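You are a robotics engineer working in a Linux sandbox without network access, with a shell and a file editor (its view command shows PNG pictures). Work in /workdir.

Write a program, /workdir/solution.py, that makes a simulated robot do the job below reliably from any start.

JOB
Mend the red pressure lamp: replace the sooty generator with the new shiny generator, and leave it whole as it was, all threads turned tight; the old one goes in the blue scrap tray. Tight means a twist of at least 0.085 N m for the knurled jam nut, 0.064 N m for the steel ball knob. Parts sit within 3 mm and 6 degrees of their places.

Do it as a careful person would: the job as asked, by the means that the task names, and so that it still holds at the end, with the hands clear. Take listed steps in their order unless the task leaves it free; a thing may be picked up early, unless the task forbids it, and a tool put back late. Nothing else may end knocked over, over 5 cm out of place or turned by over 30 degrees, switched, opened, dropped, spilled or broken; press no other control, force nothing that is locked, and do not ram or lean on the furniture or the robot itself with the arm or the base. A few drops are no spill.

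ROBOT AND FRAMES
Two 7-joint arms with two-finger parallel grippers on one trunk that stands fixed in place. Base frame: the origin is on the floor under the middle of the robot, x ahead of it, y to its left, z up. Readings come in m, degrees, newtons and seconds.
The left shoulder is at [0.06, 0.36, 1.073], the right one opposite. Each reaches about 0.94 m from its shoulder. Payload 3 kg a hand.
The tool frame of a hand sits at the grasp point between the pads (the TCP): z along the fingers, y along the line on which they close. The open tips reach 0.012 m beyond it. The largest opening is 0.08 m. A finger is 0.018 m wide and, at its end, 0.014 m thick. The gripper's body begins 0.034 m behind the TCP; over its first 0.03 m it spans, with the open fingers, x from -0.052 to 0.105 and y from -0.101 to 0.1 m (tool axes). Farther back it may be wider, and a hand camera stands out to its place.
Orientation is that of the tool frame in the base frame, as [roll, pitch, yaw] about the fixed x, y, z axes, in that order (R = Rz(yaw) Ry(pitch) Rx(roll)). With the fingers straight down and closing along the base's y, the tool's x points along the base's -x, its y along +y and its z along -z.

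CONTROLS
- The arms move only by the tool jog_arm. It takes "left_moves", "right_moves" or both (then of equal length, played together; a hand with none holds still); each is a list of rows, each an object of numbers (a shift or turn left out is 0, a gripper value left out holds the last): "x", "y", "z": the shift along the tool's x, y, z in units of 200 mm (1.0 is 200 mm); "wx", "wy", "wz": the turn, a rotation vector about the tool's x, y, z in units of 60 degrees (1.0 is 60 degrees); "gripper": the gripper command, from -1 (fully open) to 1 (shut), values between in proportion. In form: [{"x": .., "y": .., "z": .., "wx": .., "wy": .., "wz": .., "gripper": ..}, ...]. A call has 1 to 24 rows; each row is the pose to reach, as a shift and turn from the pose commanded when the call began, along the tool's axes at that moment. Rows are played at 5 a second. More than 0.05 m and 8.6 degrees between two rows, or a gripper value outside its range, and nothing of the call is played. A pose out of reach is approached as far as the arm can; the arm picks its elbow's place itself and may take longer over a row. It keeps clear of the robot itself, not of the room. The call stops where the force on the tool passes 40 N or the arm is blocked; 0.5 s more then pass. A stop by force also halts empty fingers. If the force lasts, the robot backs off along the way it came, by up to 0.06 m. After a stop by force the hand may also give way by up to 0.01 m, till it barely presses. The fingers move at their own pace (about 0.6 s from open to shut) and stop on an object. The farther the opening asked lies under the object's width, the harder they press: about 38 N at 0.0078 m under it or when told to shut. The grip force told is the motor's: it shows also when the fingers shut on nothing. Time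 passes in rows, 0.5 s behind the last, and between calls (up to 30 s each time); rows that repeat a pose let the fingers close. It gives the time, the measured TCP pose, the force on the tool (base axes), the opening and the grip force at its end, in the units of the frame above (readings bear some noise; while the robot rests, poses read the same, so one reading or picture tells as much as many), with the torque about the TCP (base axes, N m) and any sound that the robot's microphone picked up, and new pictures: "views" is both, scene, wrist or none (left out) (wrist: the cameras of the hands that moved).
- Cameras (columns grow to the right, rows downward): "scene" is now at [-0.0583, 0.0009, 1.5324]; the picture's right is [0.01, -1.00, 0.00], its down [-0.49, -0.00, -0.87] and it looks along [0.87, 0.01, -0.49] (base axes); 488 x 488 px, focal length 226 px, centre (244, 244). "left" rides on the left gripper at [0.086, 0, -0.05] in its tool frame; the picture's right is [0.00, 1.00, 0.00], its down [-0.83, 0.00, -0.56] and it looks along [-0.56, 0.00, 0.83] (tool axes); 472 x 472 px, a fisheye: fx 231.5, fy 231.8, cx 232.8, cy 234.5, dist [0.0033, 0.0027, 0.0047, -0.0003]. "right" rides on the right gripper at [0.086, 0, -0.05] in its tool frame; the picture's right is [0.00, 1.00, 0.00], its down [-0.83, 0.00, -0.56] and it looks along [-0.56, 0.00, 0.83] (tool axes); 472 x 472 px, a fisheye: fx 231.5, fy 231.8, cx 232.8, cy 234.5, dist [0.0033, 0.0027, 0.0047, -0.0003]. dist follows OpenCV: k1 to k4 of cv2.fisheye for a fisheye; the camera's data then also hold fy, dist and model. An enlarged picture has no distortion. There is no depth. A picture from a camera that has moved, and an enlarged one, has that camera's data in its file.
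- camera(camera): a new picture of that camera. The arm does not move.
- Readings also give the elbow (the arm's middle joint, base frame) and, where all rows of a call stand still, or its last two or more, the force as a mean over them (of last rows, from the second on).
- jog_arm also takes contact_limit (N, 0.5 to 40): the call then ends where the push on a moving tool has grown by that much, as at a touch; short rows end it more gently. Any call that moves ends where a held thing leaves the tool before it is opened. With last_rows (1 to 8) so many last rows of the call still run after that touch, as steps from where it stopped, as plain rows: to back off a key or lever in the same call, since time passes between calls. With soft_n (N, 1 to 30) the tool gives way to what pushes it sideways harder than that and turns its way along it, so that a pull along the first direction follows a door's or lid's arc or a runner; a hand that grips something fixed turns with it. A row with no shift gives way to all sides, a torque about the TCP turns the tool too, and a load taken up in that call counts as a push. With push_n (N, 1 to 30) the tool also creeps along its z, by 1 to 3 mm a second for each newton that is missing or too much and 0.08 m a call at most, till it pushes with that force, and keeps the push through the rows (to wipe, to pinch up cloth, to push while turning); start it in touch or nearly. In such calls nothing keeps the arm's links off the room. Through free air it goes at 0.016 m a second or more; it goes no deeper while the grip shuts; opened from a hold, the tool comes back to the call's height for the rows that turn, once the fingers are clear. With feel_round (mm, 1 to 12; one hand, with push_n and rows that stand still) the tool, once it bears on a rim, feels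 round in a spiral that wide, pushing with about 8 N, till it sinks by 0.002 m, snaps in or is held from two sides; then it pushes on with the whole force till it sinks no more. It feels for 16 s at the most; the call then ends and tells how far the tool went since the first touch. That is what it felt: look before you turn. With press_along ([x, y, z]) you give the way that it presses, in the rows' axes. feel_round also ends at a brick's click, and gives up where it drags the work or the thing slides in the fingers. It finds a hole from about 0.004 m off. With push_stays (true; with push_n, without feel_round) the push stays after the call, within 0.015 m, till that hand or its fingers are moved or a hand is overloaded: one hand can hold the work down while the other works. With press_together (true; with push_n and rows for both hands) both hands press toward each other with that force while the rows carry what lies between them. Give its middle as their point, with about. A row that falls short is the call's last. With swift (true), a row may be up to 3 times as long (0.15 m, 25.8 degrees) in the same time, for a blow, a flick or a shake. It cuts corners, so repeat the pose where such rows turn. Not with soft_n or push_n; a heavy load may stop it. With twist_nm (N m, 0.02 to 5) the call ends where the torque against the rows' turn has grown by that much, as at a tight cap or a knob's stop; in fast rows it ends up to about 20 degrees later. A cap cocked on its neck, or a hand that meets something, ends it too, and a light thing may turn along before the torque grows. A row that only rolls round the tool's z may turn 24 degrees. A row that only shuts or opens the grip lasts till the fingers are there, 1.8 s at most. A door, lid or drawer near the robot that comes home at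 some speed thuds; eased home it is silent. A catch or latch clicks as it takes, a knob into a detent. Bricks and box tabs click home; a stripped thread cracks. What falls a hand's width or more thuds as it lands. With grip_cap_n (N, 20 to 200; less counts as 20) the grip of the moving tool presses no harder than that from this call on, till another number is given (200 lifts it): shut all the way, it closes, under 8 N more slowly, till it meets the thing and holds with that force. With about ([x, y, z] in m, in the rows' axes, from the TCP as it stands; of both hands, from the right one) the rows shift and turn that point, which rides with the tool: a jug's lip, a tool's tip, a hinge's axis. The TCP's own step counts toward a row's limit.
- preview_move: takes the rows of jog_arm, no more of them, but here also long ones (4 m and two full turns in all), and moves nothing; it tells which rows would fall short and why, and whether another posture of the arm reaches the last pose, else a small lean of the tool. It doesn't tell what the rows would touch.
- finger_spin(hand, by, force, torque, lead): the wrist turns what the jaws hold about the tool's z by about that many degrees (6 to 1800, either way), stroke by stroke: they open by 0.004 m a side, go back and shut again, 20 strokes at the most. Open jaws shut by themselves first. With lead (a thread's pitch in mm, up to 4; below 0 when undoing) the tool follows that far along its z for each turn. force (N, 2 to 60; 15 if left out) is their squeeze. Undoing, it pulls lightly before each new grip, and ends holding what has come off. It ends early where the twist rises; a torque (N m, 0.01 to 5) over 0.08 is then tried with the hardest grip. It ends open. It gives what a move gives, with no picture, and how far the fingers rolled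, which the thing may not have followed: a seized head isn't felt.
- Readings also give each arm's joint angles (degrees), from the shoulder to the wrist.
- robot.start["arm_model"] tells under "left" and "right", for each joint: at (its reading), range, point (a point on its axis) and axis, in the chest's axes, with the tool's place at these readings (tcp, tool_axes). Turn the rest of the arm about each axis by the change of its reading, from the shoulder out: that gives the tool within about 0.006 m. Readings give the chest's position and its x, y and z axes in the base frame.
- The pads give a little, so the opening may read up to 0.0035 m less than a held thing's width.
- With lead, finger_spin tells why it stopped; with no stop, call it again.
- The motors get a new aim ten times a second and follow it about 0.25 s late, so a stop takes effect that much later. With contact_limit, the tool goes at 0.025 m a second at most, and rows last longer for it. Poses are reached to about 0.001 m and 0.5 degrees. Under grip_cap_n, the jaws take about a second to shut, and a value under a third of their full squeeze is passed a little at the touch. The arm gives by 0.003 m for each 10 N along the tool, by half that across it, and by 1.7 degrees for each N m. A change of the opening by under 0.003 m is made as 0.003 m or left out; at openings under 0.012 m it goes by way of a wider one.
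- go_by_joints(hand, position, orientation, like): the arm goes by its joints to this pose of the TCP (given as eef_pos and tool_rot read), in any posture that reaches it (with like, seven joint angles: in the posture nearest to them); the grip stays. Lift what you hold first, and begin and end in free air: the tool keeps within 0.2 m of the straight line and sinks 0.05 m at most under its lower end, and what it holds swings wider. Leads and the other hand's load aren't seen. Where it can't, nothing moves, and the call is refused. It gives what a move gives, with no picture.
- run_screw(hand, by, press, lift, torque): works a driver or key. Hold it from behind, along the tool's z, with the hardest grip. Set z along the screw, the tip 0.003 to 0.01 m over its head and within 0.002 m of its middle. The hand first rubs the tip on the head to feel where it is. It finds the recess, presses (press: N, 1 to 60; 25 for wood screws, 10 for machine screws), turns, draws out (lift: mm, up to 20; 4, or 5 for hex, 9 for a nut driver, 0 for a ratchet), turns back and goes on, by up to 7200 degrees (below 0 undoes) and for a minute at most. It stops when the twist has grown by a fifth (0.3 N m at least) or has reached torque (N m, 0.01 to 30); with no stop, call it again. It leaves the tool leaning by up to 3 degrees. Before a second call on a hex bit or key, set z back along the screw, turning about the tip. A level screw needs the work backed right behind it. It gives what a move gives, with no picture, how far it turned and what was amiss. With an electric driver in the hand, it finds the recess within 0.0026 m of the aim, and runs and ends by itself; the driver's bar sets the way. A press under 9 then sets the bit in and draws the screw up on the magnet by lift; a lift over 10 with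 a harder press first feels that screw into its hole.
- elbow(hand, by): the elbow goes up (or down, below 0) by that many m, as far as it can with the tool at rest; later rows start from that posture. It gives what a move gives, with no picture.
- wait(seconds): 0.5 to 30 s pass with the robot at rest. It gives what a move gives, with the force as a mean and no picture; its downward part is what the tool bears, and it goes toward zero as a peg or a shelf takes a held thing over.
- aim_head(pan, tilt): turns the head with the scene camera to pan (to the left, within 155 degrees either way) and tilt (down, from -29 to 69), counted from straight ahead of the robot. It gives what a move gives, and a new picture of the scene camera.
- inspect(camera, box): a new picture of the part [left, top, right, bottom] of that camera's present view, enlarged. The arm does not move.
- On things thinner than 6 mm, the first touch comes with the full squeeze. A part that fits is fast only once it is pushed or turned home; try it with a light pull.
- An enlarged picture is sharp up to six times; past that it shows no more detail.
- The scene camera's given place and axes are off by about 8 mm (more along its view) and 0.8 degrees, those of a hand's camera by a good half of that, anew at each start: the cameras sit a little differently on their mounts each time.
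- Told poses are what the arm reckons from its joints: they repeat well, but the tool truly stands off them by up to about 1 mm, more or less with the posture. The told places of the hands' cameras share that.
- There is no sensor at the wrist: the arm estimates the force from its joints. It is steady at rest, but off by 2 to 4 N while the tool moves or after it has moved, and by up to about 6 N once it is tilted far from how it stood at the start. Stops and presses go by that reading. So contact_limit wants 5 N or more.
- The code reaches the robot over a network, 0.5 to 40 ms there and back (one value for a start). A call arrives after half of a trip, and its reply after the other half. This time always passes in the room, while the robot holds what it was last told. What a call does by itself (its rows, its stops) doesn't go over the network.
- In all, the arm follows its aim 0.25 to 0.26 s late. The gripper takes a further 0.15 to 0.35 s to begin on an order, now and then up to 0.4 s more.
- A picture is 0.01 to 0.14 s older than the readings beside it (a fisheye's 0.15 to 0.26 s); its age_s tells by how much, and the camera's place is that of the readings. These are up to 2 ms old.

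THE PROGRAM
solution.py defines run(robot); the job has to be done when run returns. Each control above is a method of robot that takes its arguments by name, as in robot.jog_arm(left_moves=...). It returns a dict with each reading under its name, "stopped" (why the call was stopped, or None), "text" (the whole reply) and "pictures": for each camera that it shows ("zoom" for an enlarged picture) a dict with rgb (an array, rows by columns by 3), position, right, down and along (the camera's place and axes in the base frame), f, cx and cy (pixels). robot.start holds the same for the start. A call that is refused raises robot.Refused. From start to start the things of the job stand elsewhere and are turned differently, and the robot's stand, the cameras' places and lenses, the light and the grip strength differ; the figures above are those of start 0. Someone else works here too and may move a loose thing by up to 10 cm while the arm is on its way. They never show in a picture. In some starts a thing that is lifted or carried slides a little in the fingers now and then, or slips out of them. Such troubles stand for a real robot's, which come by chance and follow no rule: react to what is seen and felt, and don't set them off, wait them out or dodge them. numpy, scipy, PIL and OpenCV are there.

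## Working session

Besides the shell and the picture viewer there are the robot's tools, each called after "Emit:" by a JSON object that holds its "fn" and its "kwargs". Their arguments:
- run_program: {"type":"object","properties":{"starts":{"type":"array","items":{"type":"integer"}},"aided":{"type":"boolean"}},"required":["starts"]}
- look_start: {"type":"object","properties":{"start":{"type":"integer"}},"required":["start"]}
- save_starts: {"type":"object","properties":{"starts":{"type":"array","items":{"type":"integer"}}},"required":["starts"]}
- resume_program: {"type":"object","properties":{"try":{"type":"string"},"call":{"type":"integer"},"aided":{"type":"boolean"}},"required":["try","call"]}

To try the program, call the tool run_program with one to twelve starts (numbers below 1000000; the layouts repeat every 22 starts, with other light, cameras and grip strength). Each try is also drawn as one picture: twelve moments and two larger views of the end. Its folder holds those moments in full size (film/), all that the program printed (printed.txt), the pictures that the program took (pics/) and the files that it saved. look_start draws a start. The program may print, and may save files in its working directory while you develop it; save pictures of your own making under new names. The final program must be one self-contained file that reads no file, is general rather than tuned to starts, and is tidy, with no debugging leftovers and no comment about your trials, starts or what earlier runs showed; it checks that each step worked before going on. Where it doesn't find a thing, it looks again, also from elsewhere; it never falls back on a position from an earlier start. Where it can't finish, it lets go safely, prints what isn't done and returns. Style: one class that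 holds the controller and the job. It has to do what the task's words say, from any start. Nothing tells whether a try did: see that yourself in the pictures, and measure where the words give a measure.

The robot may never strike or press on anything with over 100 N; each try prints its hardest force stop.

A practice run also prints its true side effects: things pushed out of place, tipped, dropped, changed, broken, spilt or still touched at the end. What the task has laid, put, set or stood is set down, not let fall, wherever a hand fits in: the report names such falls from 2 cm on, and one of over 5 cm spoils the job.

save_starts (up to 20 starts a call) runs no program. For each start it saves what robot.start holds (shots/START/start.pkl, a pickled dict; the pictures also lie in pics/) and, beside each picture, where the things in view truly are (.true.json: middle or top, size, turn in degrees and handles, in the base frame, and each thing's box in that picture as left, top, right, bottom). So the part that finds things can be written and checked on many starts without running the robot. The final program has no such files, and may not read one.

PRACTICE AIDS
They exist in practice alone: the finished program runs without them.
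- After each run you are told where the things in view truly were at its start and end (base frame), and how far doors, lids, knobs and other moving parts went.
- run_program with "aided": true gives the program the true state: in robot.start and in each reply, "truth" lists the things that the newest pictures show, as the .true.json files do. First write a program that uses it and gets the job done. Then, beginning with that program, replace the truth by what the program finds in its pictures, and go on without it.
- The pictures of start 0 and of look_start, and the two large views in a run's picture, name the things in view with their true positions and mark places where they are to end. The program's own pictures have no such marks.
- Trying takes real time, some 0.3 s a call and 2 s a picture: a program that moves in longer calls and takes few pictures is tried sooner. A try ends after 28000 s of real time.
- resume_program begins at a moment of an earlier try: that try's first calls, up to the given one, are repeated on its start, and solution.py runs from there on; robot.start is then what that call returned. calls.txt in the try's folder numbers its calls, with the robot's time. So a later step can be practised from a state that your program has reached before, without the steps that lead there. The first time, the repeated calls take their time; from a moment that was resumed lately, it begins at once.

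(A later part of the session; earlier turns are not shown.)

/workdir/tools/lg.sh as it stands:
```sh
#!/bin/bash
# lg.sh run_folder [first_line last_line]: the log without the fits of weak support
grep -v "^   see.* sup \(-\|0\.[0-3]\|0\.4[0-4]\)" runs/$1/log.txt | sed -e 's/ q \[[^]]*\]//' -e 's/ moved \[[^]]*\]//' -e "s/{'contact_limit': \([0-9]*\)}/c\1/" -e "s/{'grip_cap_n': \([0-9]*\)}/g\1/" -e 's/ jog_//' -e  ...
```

```bash
cd /workdir; ls; ls runs | tail -15; wc -l dev/final.py; tools/lg.sh 049_start28 | tail -40
```

```text
__pycache__
dev
lib.py
pics
runs
shots
solution.py
start0
tools
046_start33
047_start18
048_start18
049_start24
049_start25
049_start27
049_start28
049_start29
049_start31
049_start32
049_start35
049_start36
049_start39
049_start41
049_start55
1255 dev/final.py
49 252.4 l 7 c8 [-88, 104, 40] -75 F [-1, 2, 1] op 24.4 23 
52 254.4 l 1 c10 [-87, 105, 40] -75 F [-2, 1, 1] op 24.4 23 
53 255.9 l 5 c6 [-87, 105, 22] -75 F [0, 1, 0] op 24.4 23 
54 257.7 l 8 c5 [-88, 104, 15] -75 F [0, 2, 0] op 24.4 22 STOP 6 (left hand): the force on the tool changed by as much as was asked; the commanded pos
55 258.6 l 1 g200 [-88, 104, 15] -75 F [0, 2, 0] op 40.4 0 
56 259.7 l 3  [-87, 104, 50] -75 F [0, 1, -2] op 40.4 0 
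   see 58 pic 16 knob  [-87, 105, 0] sup 0.46  
===== take off the hood call 58 cpu 10
59 262.7 l 7  [-87, 104, 311] -75 F [0, 0, 0] op 40.4 0 
60 264.2 l 4  [0, -0, 309] -45 F [-1, 2, 0] op 80.0 0 
61 265.0 l 1  [-0, 1, 295] -45 F [-2, 2, 0] op 80.0 0 
   see 63 pic 17 hood  [0, 0, 206] sup 0.82  
64 266.8 l 1  [-0, 0, 281] -45 F [-2, 0, 0] op 80.0 0 
65 268.5 l 1 c7 [-0, -0, 249] -45 F [0, 0, 0] op 80.0 0 
66 269.2 l 1  [0, 0, 249] -45 F [-1, 0, 0] op 80.0 0 
67 271.2 l 1 g25 [-0, 0, 249] -45 F [0, 0, 0] op 57.5 23 
68 273.1 l 7 c12 [0, -0, 279] -45 F [0, 1, -1] op 57.5 23 
69 274.4 l 4  [0, 0, 335] -45 F [-1, 0, -2] op 57.5 23 
   see 71 pic 18 hood held [-0, 0, 291] sup 0.79  
   see 71 pic 18 hood held [-0, 0, 291] sup 0.78  
   see 71 pic 18 hood held [-0, 0, 291] sup 0.80  
72 278.0 l 6  [-46, 219, 334] -70 F [-1, 1, -1] op 57.5 23 
73 289.9 l 7 c8 [-47, 219, 67] -70 F [-1, 2, 0] op 57.5 23 
   see 75 pic 19 hood held [-47, 220, 24] sup 0.79  
   see 75 pic 19 hood held [-47, 220, 24] sup 0.80  
   see 75 pic 19 hood held [-47, 220, 24] sup 0.79  
76 291.7 l 1 c10 [-46, 220, 68] -70 F [-2, 1, 0] op 57.5 23 
77 293.2 l 5 c6 [-47, 220, 51] -70 F [0, 1, 0] op 57.5 23 
78 294.9 l 8 c5 [-46, 219, 43] -70 F [-1, 0, 2] op 57.5 23 STOP 6 (left hand): the force on the tool changed by as much as was asked; the commanded po
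79 296.0 l 1 g200 [-46, 219, 43] -70 F [0, 0, 1] op 80.0 0 
80 297.3 l 4  [-47, 219, 89] -70 F [0, 2, 0] op 80.0 0 
   see 82 pic 20 hood  [-46, 219, 0] sup 0.88  
===== see how the lamp is turned call 82 cpu 11
83 300.1 l 6  [-48, 219, 311] -70 F [0, 0, 2] op 80.0 0 
84 302.4 l 9  [1, -0, 310] 0 F [0, 2, 0] op 80.0 0 
85 303.1 l 1  [-0, 0, 293] 0 F [0, 0, 0] op 80.0 0 
   see 87 pic 21 burner  [-0, 0, 113] sup 0.72  yaw -0.0
===== take off the globe call 87 cpu 11
88 305.5 l 1  [-0, -0, 310] 0 F [-2, 1, -2] op 80.0 0 
89 309.9 l 19  [-30, 35, 310] -140 F [1, 0, 1] op 12.1 0 
```

View /workdir/runs/049_start28/film.png

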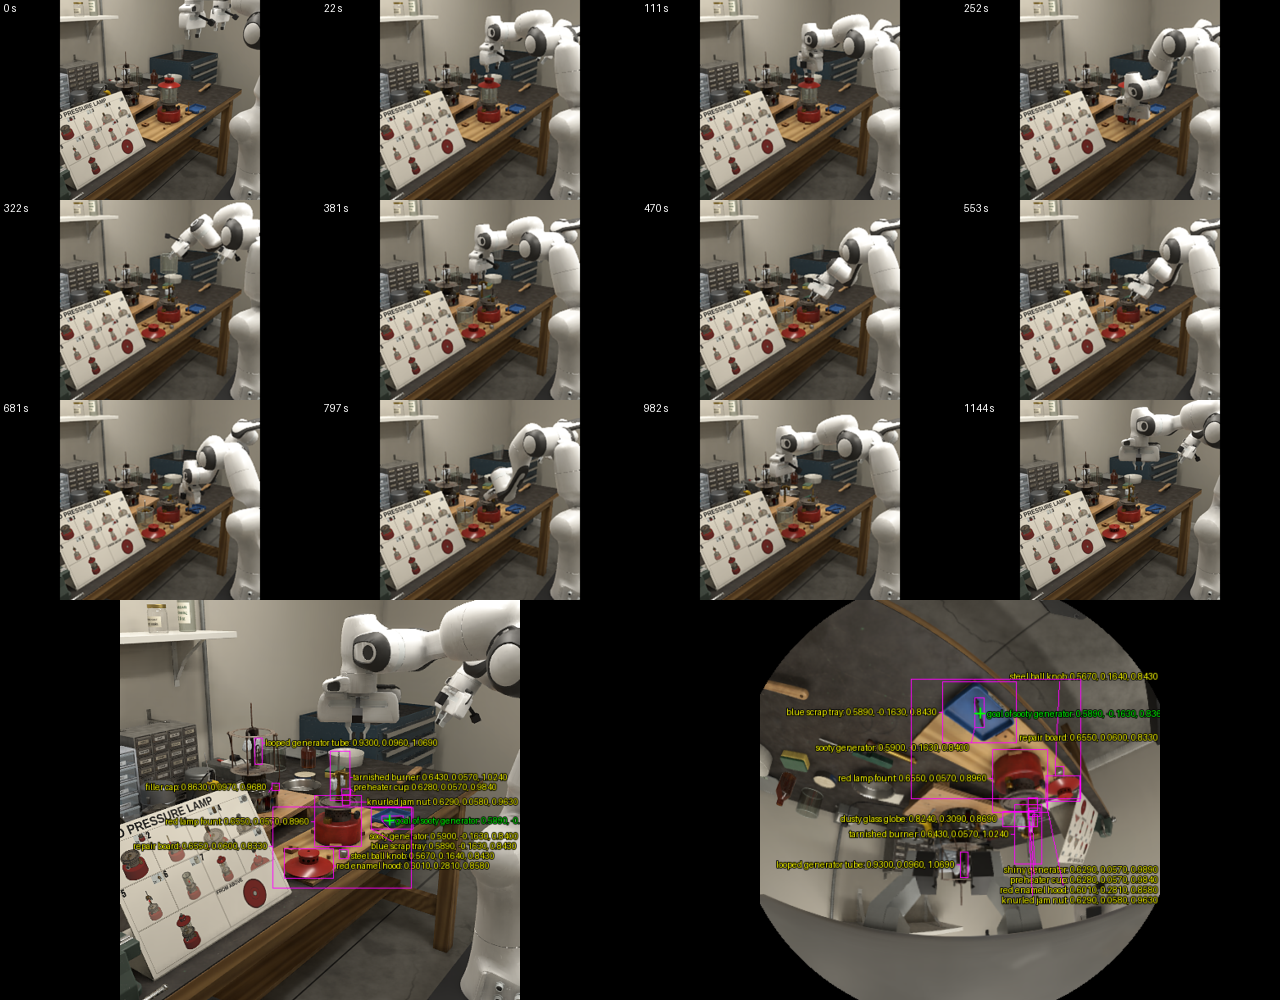

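```bash
cd /workdir; tools/lg.sh 049_start28 535 640 | cut -c1-220 | tail -90; tail -12 runs/049_start28/printed.txt | cut -c1-300
```

```text
553 1013.9 l 1  [31, 200, 97] -150 F [0, 1, 0] op 12.5 0 
554 1015.2 l 1 g30 [31, 200, 97] -150 F [0, 1, 0] op 4.1 39 
555 1016.9 l 6 c12 [31, 200, 128] -150 F [0, 0, -4] op 4.1 39 
556 1019.5 l 18  [30, 199, 284] -150 F [0, 2, -2] op 0.0 15 STOP 11 (left hand): the held thing left the tool; the commanded pose is now the measured 
   !! 556 stopped in row 11 (left hand): the held thing left the tool; the commanded pose is now the measured one
TROUBLE RuntimeError('the globe slipped out of the fingers')
558 1022.4 l 1 g200 [30, 199, 284] -150 F [-2, 2, -2] op 11.0 0 
561 1025.9 l 1  [30, 199, 320] -150 F [1, 0, -2] op 11.0 0 
562 1027.8 l 3  [-33, 130, 321] -150 F [-1, 1, 1] op 11.0 0 
563 1029.3 l 1  [-35, 129, 321] -150 F [0, 2, 1] op 11.0 0 
   see 574 pic 90 globe  [-39, 205, 0] sup 0.45  
578 1036.9 l 7  [35, 39, 321] -100 F [1, 0, -1] op 11.0 0 
579 1037.6 l 1  [35, 40, 321] -100 F [0, -1, 0] op 11.0 0 
594 1045.0 l 5  [55, 140, 320] -75 F [0, 0, 0] op 11.0 0 
595 1045.7 l 1  [55, 139, 320] -75 F [1, 2, 0] op 11.0 0 
   see 606 pic 116 globe  [-33, 221, 0] sup 0.60  
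610 1053.0 l 10  [55, 160, 321] 0 F [0, 1, -1] op 11.0 0 
611 1053.7 l 1  [55, 160, 321] 0 F [0, 1, 0] op 11.0 0 
   see 622 pic 129 globe  [-48, 205, 0] sup 0.56  
TROUBLE RuntimeError('the globe is not seen standing anywhere')
627 1066.4 l 20  [-35, 129, 320] -150 F [1, 0, -1] op 11.0 0 
628 1067.1 l 1  [-34, 130, 321] -150 F [-1, 0, -1] op 11.0 0 
643 1075.0 l 7  [35, 41, 321] -100 F [0, 1, -1] op 11.0 0 
644 1075.7 l 1  [35, 39, 320] -100 F [0, 1, 0] op 11.0 0 
659 1083.5 l 5  [56, 138, 321] -75 F [-2, 2, 1] op 11.0 0 
660 1084.2 l 1  [55, 141, 320] -75 F [-1, 1, 0] op 11.0 0 
   see 671 pic 169 globe  [-32, 221, 0] sup 0.62  
675 1091.9 l 10  [55, 160, 320] 0 F [0, 0, 0] op 11.0 0 
676 1092.6 l 1  [56, 160, 321] 0 F [0, 1, -1] op 11.0 0 
   see 687 pic 182 globe  [-47, 205, 0] sup 0.58  
TROUBLE RuntimeError('the globe is not seen standing anywhere')
692 1106.1 l 20  [-34, 129, 320] -150 F [1, 0, -1] op 11.0 0 
693 1106.8 l 1  [-34, 130, 322] -150 F [0, 0, 1] op 11.0 0 
708 1115.5 l 7  [35, 40, 320] -100 F [0, -1, 0] op 11.0 0 
709 1116.2 l 1  [35, 40, 320] -100 F [0, 0, -1] op 11.0 0 
724 1124.6 l 5  [55, 139, 321] -75 F [0, 2, 0] op 11.0 0 
725 1125.3 l 1  [55, 140, 321] -75 F [-1, 2, 0] op 11.0 0 
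   see 736 pic 222 globe  [-33, 221, 0] sup 0.60  
740 1133.8 l 10  [55, 160, 321] 0 F [0, 0, 1] op 11.0 0 
741 1134.5 l 1  [55, 160, 320] 0 F [0, 1, 1] op 11.0 0 
   see 752 pic 235 globe  [-48, 205, 0] sup 0.57  
TROUBLE RuntimeError('the globe is not seen standing anywhere')
756 1141.2 l 1  [55, 160, 359] 0 F [0, 1, -2] op 11.0 0 
757 1143.3 l 8  [-140, 129, 361] -60 F [0, 3, 1] op 11.0 0 
758 1144.0 l 1  [-140, 129, 360] -60 F [0, 2, 0] op 11.0 0 
   (call 557)
Trying to fit the globe: the globe slipped out of the fingers
   (call 625)
Trying to fit the globe: the globe is not seen standing anywhere
   (call 690)
Trying to fit the globe: the globe is not seen standing anywhere
   (call 755)
Trying to fit the globe: the globe is not seen standing anywhere
Not done: fit the globe, fit the hood, tighten the knob
calls 758 t 1144.0
```

```bash
cd /workdir; sed -n 1,330p dev/final.py
```

```text
"""Mends the red pressure lamp: takes it apart, swaps the generator and puts it together again.

The left hand handles the parts and finds them by fitting wire models to its camera's pictures.
The right hand holds the lamp down and scraps the sooty generator.
Lengths are in metres and angles in degrees, unless a comment says otherwise.
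"""
from contextlib import suppress
from functools import cache
from types import SimpleNamespace

import cv2
import numpy as np
from scipy.spatial.distance import cdist
from scipy.spatial.transform import Rotation

UP = np.array([0., 0., 1.])

# ---------------------------------------------------------------- the robot

SHOULDERS = {'left': np.array([.06, .36, 1.073]), 'right': np.array([.06, -.36, 1.073])}
WRIST_BACK, WRIST_ASIDE, ARM_LENGTH = .207, .088, .7135
CAMERA_PLACE = np.array([.086, 0, -.05])
CAMERA_AXES = np.array([[0, 1, 0], [-.82687, 0, -.5624], [-.5624, 0, .82687]])
# Convex pieces of a finger, by their end faces in mm: half width, inner and outer side, place along the tool.
FINGER = [[(9, 0, 14, 11), (9, 0, 15, -9)], [(10, 8, 16, -9), (11, 16, 28, -25), (11, 10, 28, -36)]]
# Boxes in mm (x, y and z range in the tool frame): palm, camera, cable box and wrist.
HAND = [(-22, 22, -102, 102, -50, -34), (-32, 32, -102, 102, -104, -50), (65, 115, -25, 25, -105, -45),
        (-56, -30, -30, 30, -90, -50), (-48, 48, -48, 48, -260, -104)]
# The forearm's end in mm (toward the elbow, sideways, along the tool), from the wrist.
FOREARM = (33, 160, -60, 130, -55, 55)

# ---------------------------------------------------------------- the lamp and its repair board


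def wall(radius, low, high):
    return radius, 0, 0, low, 0, 0, high


def model(least, size, middle, rings=(), rods=(), solids=(), tint=(0, np.inf)):
    """A wire model in mm: rings (radius, z), rods (radius, two ends), upright cylinders that hide what is behind.

    least is the support at which it counts as seen, size and middle (a height) frame its picture,
    and tint bounds the ratio of blue to red in its colour.
    """
    return dict(least=least, size=size / 1000, middle=middle / 1000, tint=tint, turn=np.eye(3), yaw=0,
                rings=np.reshape(rings, (-1, 2)) / 1000, rods=np.reshape(rods, (-1, 7)) / 1000,
                solids=np.reshape(solids, (-1, 5)) / 1000)


GREY, BRASS_OR_RED = (.6, np.inf), (0, .44)
MODELS = {
    'board': model(.3, 600, 0, rods=[(0, x, y, 0, x, y + 140, 0) for x in (-110, 110) for y in (-280, -140, 0, 140)]
                   + [(0, -110, y, 0, 110, y, 0) for y in (-280, 280)], solids=[(0, 0, 70, 0, 260)]),
    'block': model(.6, 70, 14, rings=[(6.3, 14)]),
    'gallery': model(.4, 160, 120, rings=[(51.5, 120.9), (49.7, 114.5), (59.7, 113.8), (36.7, 115.7)]),
    'stub': model(.45, 70, 126, rings=[(6.1, 125.6), (3.2, 126.7)]),
    'stud': model(.4, 70, 265, rings=[(2, 271)], rods=[wall(3, 260, 269)]),
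    'knob': model(.38, 80, 12, rings=[(8.8, 21.9), (12.1, 6), (8.4, .5), (3, 0)], rods=[wall(12.25, 6, 18)],
                  solids=[(0, 0, 12.1, 6, 19), (0, 0, 8.4, 0, 21.9)], tint=GREY),
    'hood': model(.5, 170, 25, rings=[(65.45, 8.9), (29, 48.4)], solids=[(0, 0, 29, 46, 48.4)], tint=BRASS_OR_RED),
    'globe': model(.5, 150, 75, rings=[(46.5, 99), (48.75, 99.6), (46.6, 1.5), (48.85, 1.8)]),
    'burner': model(.35, 140, 85, rings=[(2, 158), (5.55, .6), (7.7, 10.3)],
                    rods=[wall(3, 104, 156), (0, 8, -5, 99, 8, 5, 99), (0, -35, -5, 88, -35, 5, 88)]
                    + [(0, -32, y, 97, -6, y, 97) for y in (-7.8, 7.8)]
                    + [(3.9, 0, 9 * side, 94.5, 0, 20 * side, 94.5) for side in (-1, 1)],
                    solids=[(0, 0, 5.55, 0, 86), (0, 0, 7.7, 10.3, 12), (-27, 0, 8, 75, 86), (-14, 0, 7, 80, 97)]),
    'cup': model(.4, 80, 8, rings=[(12.7, 12.7), (11.9, 13.1), (3.65, 12.2), (5.05, 12.2), (12.8, 1.3), (3.65, 0)],
                 rods=[wall(12.85, 2, 12)], solids=[(0, 0, 12.7, 0, 12.2)], tint=GREY),
    'nut': model(.45, 80, 20, rings=[(9.4, 29.8), (3.65, 29.8), (10.4, 1.5), (9.4, 0), (6.3, 0)],
                 rods=[wall(10.3, 2, 28)], solids=[(0, 0, 9.4, 0, 29.8), (0, 0, 10.3, 0, 28.5)], tint=BRASS_OR_RED),
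    'new generator': model(.4, 100, 45, rings=[(5, 11.8), (5, 10.3), (2.8, .8), (1.15, 82)],
                           rods=[wall(2.95, 14, 74)], solids=[(0, 0, 2.8, 0, 76), (0, 0, 5, 10, 11.8)],
                           tint=BRASS_OR_RED),
}
MODELS['old generator'] = dict(MODELS['new generator'], tint=GREY)


def part(base, seat, grip, width, opening, force, hover, columns, proud=0., beside=0., doubt=1.):
    """How a part sits on the lamp and how it is handled.

    Fitted, its foot is seat over the board, in line with base; it rests proud of that till screwed or pushed home.
    It is gripped at grip over its foot and beside its axis; hover above that, the hand stops to look.
    columns are cylinders (radius, height) that contain it.
    It counts as tipped if that makes its picture's support better by doubt.
    """
    return SimpleNamespace(base=base, seat=seat, grip=grip, width=width, opening=opening, force=force, hover=hover,
                           columns=columns, radius=columns[0][0], proud=proud, beside=beside, doubt=doubt)


PARTS = {
    'knob': part('stud', .260, .015, .0243, .040, 25, .035, [(.0123, .0225)], proud=.006),
    'hood': part('stud', .206, .044, .0574, .080, 25, .045, [(.066, .020), (.048, .034), (.030, .053)], doubt=.05),
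    'globe': part('gallery', .113, .098, .0040, .012, 30, .060, [(.049, .100)], beside=.0475, doubt=.04),
    'burner': part('gallery', .113, .131, .0055, .020, 200, .045, [(.040, .100), (.004, .158)], proud=.0013, doubt=.16),
    'cup': part('stub', .146, .020, .0255, .037, 20, .055, [(.0128, .013)]),
    'nut': part('stub', .116, .023, .0203, .031, 30, .070, [(.0104, .030)], proud=.0055),
    'old generator': part('stub', .116, .056, .0050, .022, 30, .040, [(.0045, .012), (.003, .082)]),
    'new generator': part('stub', .116, .061, .0053, .022, 30, .040, [(.0045, .012), (.003, .082)], doubt=.035),
}
STUB_RADIUS, DECK, THREAD_PITCH = .027, .115, .001
BOARD_HALF, BOARD_THICK = (.11, .28), .012
TRAY_SIDES, TRAY_RIM = (.09, .125), .018
# Where parts wait: on the board, in its frame, or on the lamp's deck, in the lamp's frame.
BLOCK = (.055, .16, 0)
BOARD_PLACES = {'knob': (-.088, .105, 0), 'hood': (-.047, .22, 0), 'new generator': (-.06, -.135, .004)}
DECK_PLACES = {'cup': (.028, 0, DECK), 'nut': (.005, -.032, DECK)}
# Upright tubes (x, y, height, outer radius, inner radius or -1 if solid) that contain the fixed things:
# the fount, gallery, rim, socket, stub and valve wheel, and the board's block, holder, peg and cleats.
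LAMP_BODY = [(0, 0, .066, .072, -1), (0, 0, .112, .061, -1), (0, 0, .119, .052, .05), (0, 0, .124, .008, -1),
             (-.027, 0, .127, .006, -1), (-.07, 0, .1, .018, -1)]
FIXTURES = [(.055, .16, .014, .018, -1), (-.06, -.135, .014, .018, -1), (-.06, .135, .014, .005, -1),
            (-.04, -.069, .008, .014, -1), (-.04, .069, .008, .014, -1), (.08, 0, .008, .014, -1)]

# ---------------------------------------------------------------- ways of working

# Hand poses (yaw, tilt, place from the hood's foot) from which the camera's mount is measured.
CALIBRATION_POSES = [(70, 0, (0, 0, .125)), (0, 20, (0, 0, .12)), (0, 0, (-.02, 0, .115)), (-90, 0, (0, 0, .11)),
                     (-180, -45, (-.05, 0, .13)), (-120, -45, (-.03, -.03, .14)), (-150, -20, (-.06, -.03, .17))]
# Hand poses (yaw, tilt, shift) from which to look for a thing that isn't where it was.
VANTAGES = [(-150, -30, (-.09, -.03, 0)), (-100, -30, (-.02, -.12, 0)), (-75, 0, (0, -.02, 0)), (0, 0, (0, 0, 0))]
# How a held part may have moved in the fingers: by how much it has sunk, give or take how much, and its tipping.
SLIDES = [(0, .001, 0), (.009, .014, 0), (.005, .01, 8)]
# Sideways shifts to try when a part doesn't go in.
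NUDGES = np.array([(0, 0, 0), (0, 0, 0), (1, 0, 0), (-1, 0, 0), (0, 1, 0), (0, -1, 0)]) * .0015
LOOKOUT, RIGHT_REST = 1.3, np.array([.5, -.3, 1.15])
STROKE = 72
# The share of the tray's floor that is covered, at the least, when the generator lies in it.
COVERED = .02
# The yaws at which the left hand can grip a stray part, and the least gap that it then keeps from other things.
YAWS, MARGIN = range(-195, 80, 15), .003

# ---------------------------------------------------------------- geometry


def rotations(vectors):
    return Rotation.from_rotvec(vectors, degrees=True).as_matrix()


def rotation_vector(matrix):
    return Rotation.from_matrix(matrix).as_rotvec(degrees=True)


def toward(angle):
    return rotations(angle * UP)[:, 0]


def bearing(vector):
    return np.degrees(np.arctan2(vector[1], vector[0]))


def wrap(angle):
    return (angle + 180) % 360 - 180


def level(point, z):
    return np.array([point[0], point[1], z])


def apart(a, b):
    return np.hypot(a[0] - b[0], a[1] - b[1])


def attitude(yaw, tilt):
    """The tool's axes: fingers down and swung by tilt toward yaw, with the camera on the other side."""
    return rotations(yaw * UP) @ rotations([0, -tilt, 0]) @ np.diag([-1., 1, -1])


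def in_reach(hand, tcp, tool):
    wrist = tool.T @ (tcp - SHOULDERS[hand]) - WRIST_BACK * UP
    return np.hypot(np.hypot(wrist[0], wrist[1]) - WRIST_ASIDE, wrist[2]) <= ARM_LENGTH


def leaned(hand, tcp, tool):
    """The tool's axes, leaned outward no more than the arm needs to reach tcp."""
    axis = np.cross(tcp - SHOULDERS[hand], UP)
    leans = rotations(np.outer(np.arange(0, 50, .25), axis / np.linalg.norm(axis))) @ tool
    return next((axes for axes in leans if in_reach(hand, tcp, axes)), leans[-1])


def gap(points, tubes):
    """The least distance of some points from upright tubes; below zero if one lies inside."""
    aside = cdist(points[:, :2], tubes[:, :2])
    return np.maximum(np.maximum(aside - tubes[:, 3], tubes[:, 4] - aside), points[:, 2:] - tubes[:, 2]).min(initial=1)


def jog_row(shift, turn):
    return dict(zip(('x', 'y', 'z', 'wx', 'wy', 'wz'), map(float, [*shift / .2, *turn / 60])))


@cache
def box_points(box):
    sides = np.reshape(box, (3, 2))
    lines = [np.linspace(low, high, int(abs(high - low) / 8) + 2) for low, high in sides]
    points = np.stack(np.meshgrid(*lines), -1).reshape(-1, 3)
    return points[(points[..., None] == sides).any((1, 2))] / 1000


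def arm_points(hand, tcp, tool, opening):
    """Points all over the hand and the end of its forearm."""
    fingers = [(-10, 10, side * round(opening * 500), side * (round(opening * 500) + thick), *span)
               for side in (-1, 1) for thick, span in ((15, (-9, 12)), (28, (-34, -14)))]
    wrist = tcp - WRIST_BACK * tool[:, 2]
    elbow = SHOULDERS[hand] + .2 * toward(bearing(tcp - SHOULDERS[hand])) + .26 * UP
    aside = np.cross(elbow - wrist, tool[:, 2])
    aside /= np.linalg.norm(aside)
    return np.vstack([tcp + box_points(box) @ tool.T for box in HAND + fingers]
                     + [wrist + box_points(FOREARM) @ np.array([np.cross(tool[:, 2], aside), aside, tool[:, 2]])])


# ---------------------------------------------------------------- vision
# A mount is the camera's shift and turn from its told place on the hand.
# A state is a model's place and its turn about its middle, followed by a mount: twelve numbers.
# That turn is counted about the base's axes, swung by the model's yaw.


def sample(image, pixels):
    return cv2.remap(image, pixels.astype(np.float32), None, cv2.INTER_LINEAR)


def camera(view, mount):
    eye = view['tcp'] + (CAMERA_PLACE + mount[..., :3]) @ view['tool'].T
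    return eye, CAMERA_AXES @ np.swapaxes(view['tool'] @ rotations(mount[..., 3:]), -1, -2)


def rays(view, mount, pixels):
    """The camera's place and the directions, one unit deep, in which it sees the pixels."""
    eye, axes = camera(view, mount)
    return eye, np.insert((pixels - view['centre']) / view['f'], 2, 1, axis=-1) @ axes


def project(view, mount, points):
    eye, axes = camera(view, mount)
    seen = (points - eye) @ axes.T
    return np.clip(seen[:, :2] / np.maximum(seen[:, 2:], .005) * view['f'] + view['centre'], -9e3, 9e3).astype(np.int32)


def leave_out(view, mount, pieces):
    """Takes what some convex pieces, given by their corners, cover out of the picture's mask."""
    for piece in pieces:
        cv2.fillConvexPoly(view['free'], cv2.convexHull(project(view, mount, piece)), 0)


def tinted(view, shape):
    """Where the picture has a model's colour."""
    rgb = cv2.GaussianBlur(view['rgb'].astype(np.float32), (0, 0), 1.) + 4
    return (shape['tint'][0] * rgb[..., 0] < rgb[..., 2]) & (rgb[..., 2] < shape['tint'][1] * rgb[..., 0])


def make_view(picture, tcp, opening, mount):
    """An enlarged picture with its edge directions and a mask that leaves out the hand."""
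    told = np.array([picture[axis] for axis in ('right', 'down', 'along')])
    image = cv2.GaussianBlur(np.log(picture['rgb'].astype(np.float32) + 25), (0, 0), 1.)
    dx, dy = (cv2.Sobel(image, cv2.CV_32F, *order, scale=.125) for order in ((1, 0), (0, 1)))
    xx, xy, yy = (dx * dx).sum(2), (dx * dy).sum(2), (dy * dy).sum(2)
    view = dict(tcp=tcp, tool=Rotation.from_matrix(told.T @ CAMERA_AXES).as_matrix(), image=image,
                rgb=picture['rgb'], edges=np.dstack([xx - yy, 2 * xy]) / (xx + yy + .03 ** 2)[..., None],
                free=np.ones(image.shape[:2], np.float32), f=picture['f'], centre=(picture['cx'], picture['cy']))
    pieces = [[(sx * x, sy * (opening * 500 + y), z) for x, *ys, z in piece for y in ys for sx in (-1, 1)]
              for piece in FINGER for sy in (-1, 1)]
    pieces.append([(x, y, z) for x, z in ((22, -33), (32, -70)) for y in (-60, 60)])
    leave_out(view, mount, [np.array(piece) / 1000 @ view['tool'].T + tcp for piece in pieces])
    return dict(view, free=cv2.erode(view['free'], np.ones((5, 5))))


def outline(shape, eyes):
    """Points on a model's edges, their directions and whether they show, for each eye in the model's frame."""
    points, tangents = [], []
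    for radius, z in shape['rings']:
        count = int(np.clip(radius * 2000, 14, 56))
        angles = np.arctan2(eyes[:, 1:2], eyes[:, :1]) + (np.arange(count) + .5) * 2 * np.pi / count
        points.append(np.dstack([radius * np.cos(angles), radius * np.sin(angles), np.full_like(angles, z)]))
        tangents.append(np.dstack([-np.sin(angles), np.cos(angles), np.zeros_like(angles)]))
    for rod in shape['rods']:
        radius, first, last = rod[0], rod[1:4], rod[4:]
        length = np.linalg.norm(last - first)
        line, axis = np.linspace(first, last, int(np.clip(length * 400, 4, 14))), (last - first) / length
        beside = np.cross(axis, eyes - first)
        distance = np.linalg.norm(beside, axis=1, keepdims=True) + 1e-9
        near = np.minimum(radius / distance, 1)
        for side in (-1, 1) if radius else (1,):
            rim = near * np.cross(beside, axis) + side * np.sqrt(1 - near ** 2) * beside
            points.append(line + (radius / distance * rim)[:, None])
            tangents.append(np.broadcast_to(axis, points[-1].shape))
    points, tangents = np.concatenate(points, 1), np.concatenate(tangents, 1)
    shows, sight = np.ones(points.shape[:2], bool), eyes[:, None] - points
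    for x, y, radius, low, high in shape['solids']:
        start, way = points[..., :2] - (x, y), sight[..., :2]
        ends = [(z - points[..., 2]) / (sight[..., 2] + 1e-9) for z in (low + .0003, high - .0003)]
        first, last = np.clip(np.minimum(*ends), 0, 1), np.clip(np.maximum(*ends), 0, 1)
        nearest = np.clip(-(start * way).sum(2) / ((way ** 2).sum(2) + 1e-12), first, last)
        shows &= (last <= first) | (np.linalg.norm(start + nearest[..., None] * way, axis=2) > radius - .0003)
    return points, tangents, shows


def turned(shape, states):
    return rotations(states[..., 3:6] @ rotations(-shape['yaw'] * UP)) @ shape['turn']


def drawn(view, shape, states):
    """For each state the pixels of a model's edges, their normals, their weights and whether they face the camera."""
    eyes, axes = camera(view, states[:, 6:])
    turn, middle = turned(shape, states), shape['middle'] * UP
    eyes = np.einsum('bji,bj->bi', turn, eyes - states[:, :3] - shape['turn'] @ middle) + middle
    axes = np.swapaxes(axes @ turn, 1, 2)
    points, tangents, shows = outline(shape, eyes)
    points, tangents = (points - eyes[:, None]) @ axes, tangents @ axes
    flat = points[..., :2] / np.maximum(points[..., 2:], .005)
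    along = tangents[..., :2] - flat * tangents[..., 2:]
    normals = along[..., ::-1] * (1, -1) / (np.linalg.norm(along, axis=2, keepdims=True) + 1e-9)
    pixels = flat * view['f'] + view['centre']
    return pixels, normals, shows * sample(view['free'], pixels), shows


def support(view, shape, states, blur=0.):
    """How well the picture's edges follow the model in each state: about 0 by chance, 1 at the very best."""
    edges = cv2.GaussianBlur(view['edges'], (0, 0), blur) if blur else view['edges']
    scores = []
    for some in np.array_split(states, len(states) // 2000 + 1):
        pixels, normals, weights, shows = drawn(view, shape, some)
        seen, x, y = sample(edges, pixels), normals[..., 0], normals[..., 1]
        match = seen[..., 0] * (x * x - y * y) + seen[..., 1] * 2 * x * y
        scores.append((match * weights).sum(1) / np.maximum(weights.sum(1), .4 * shows.sum(1) + 1))
    return np.concatenate(scores)


def nearest_edges(view, pixels, normals, reach):
    """For each point the way along its normal to the likeliest edge, and how clear that edge is."""
    steps = np.arange(-2 * reach - 2, 2 * reach + 2.1, .5)
    across = pixels[:, None] + normals[:, None] * steps[:, None]
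    slope = np.linalg.norm(np.gradient(sample(view['image'], across), axis=1), axis=2) * 2
```

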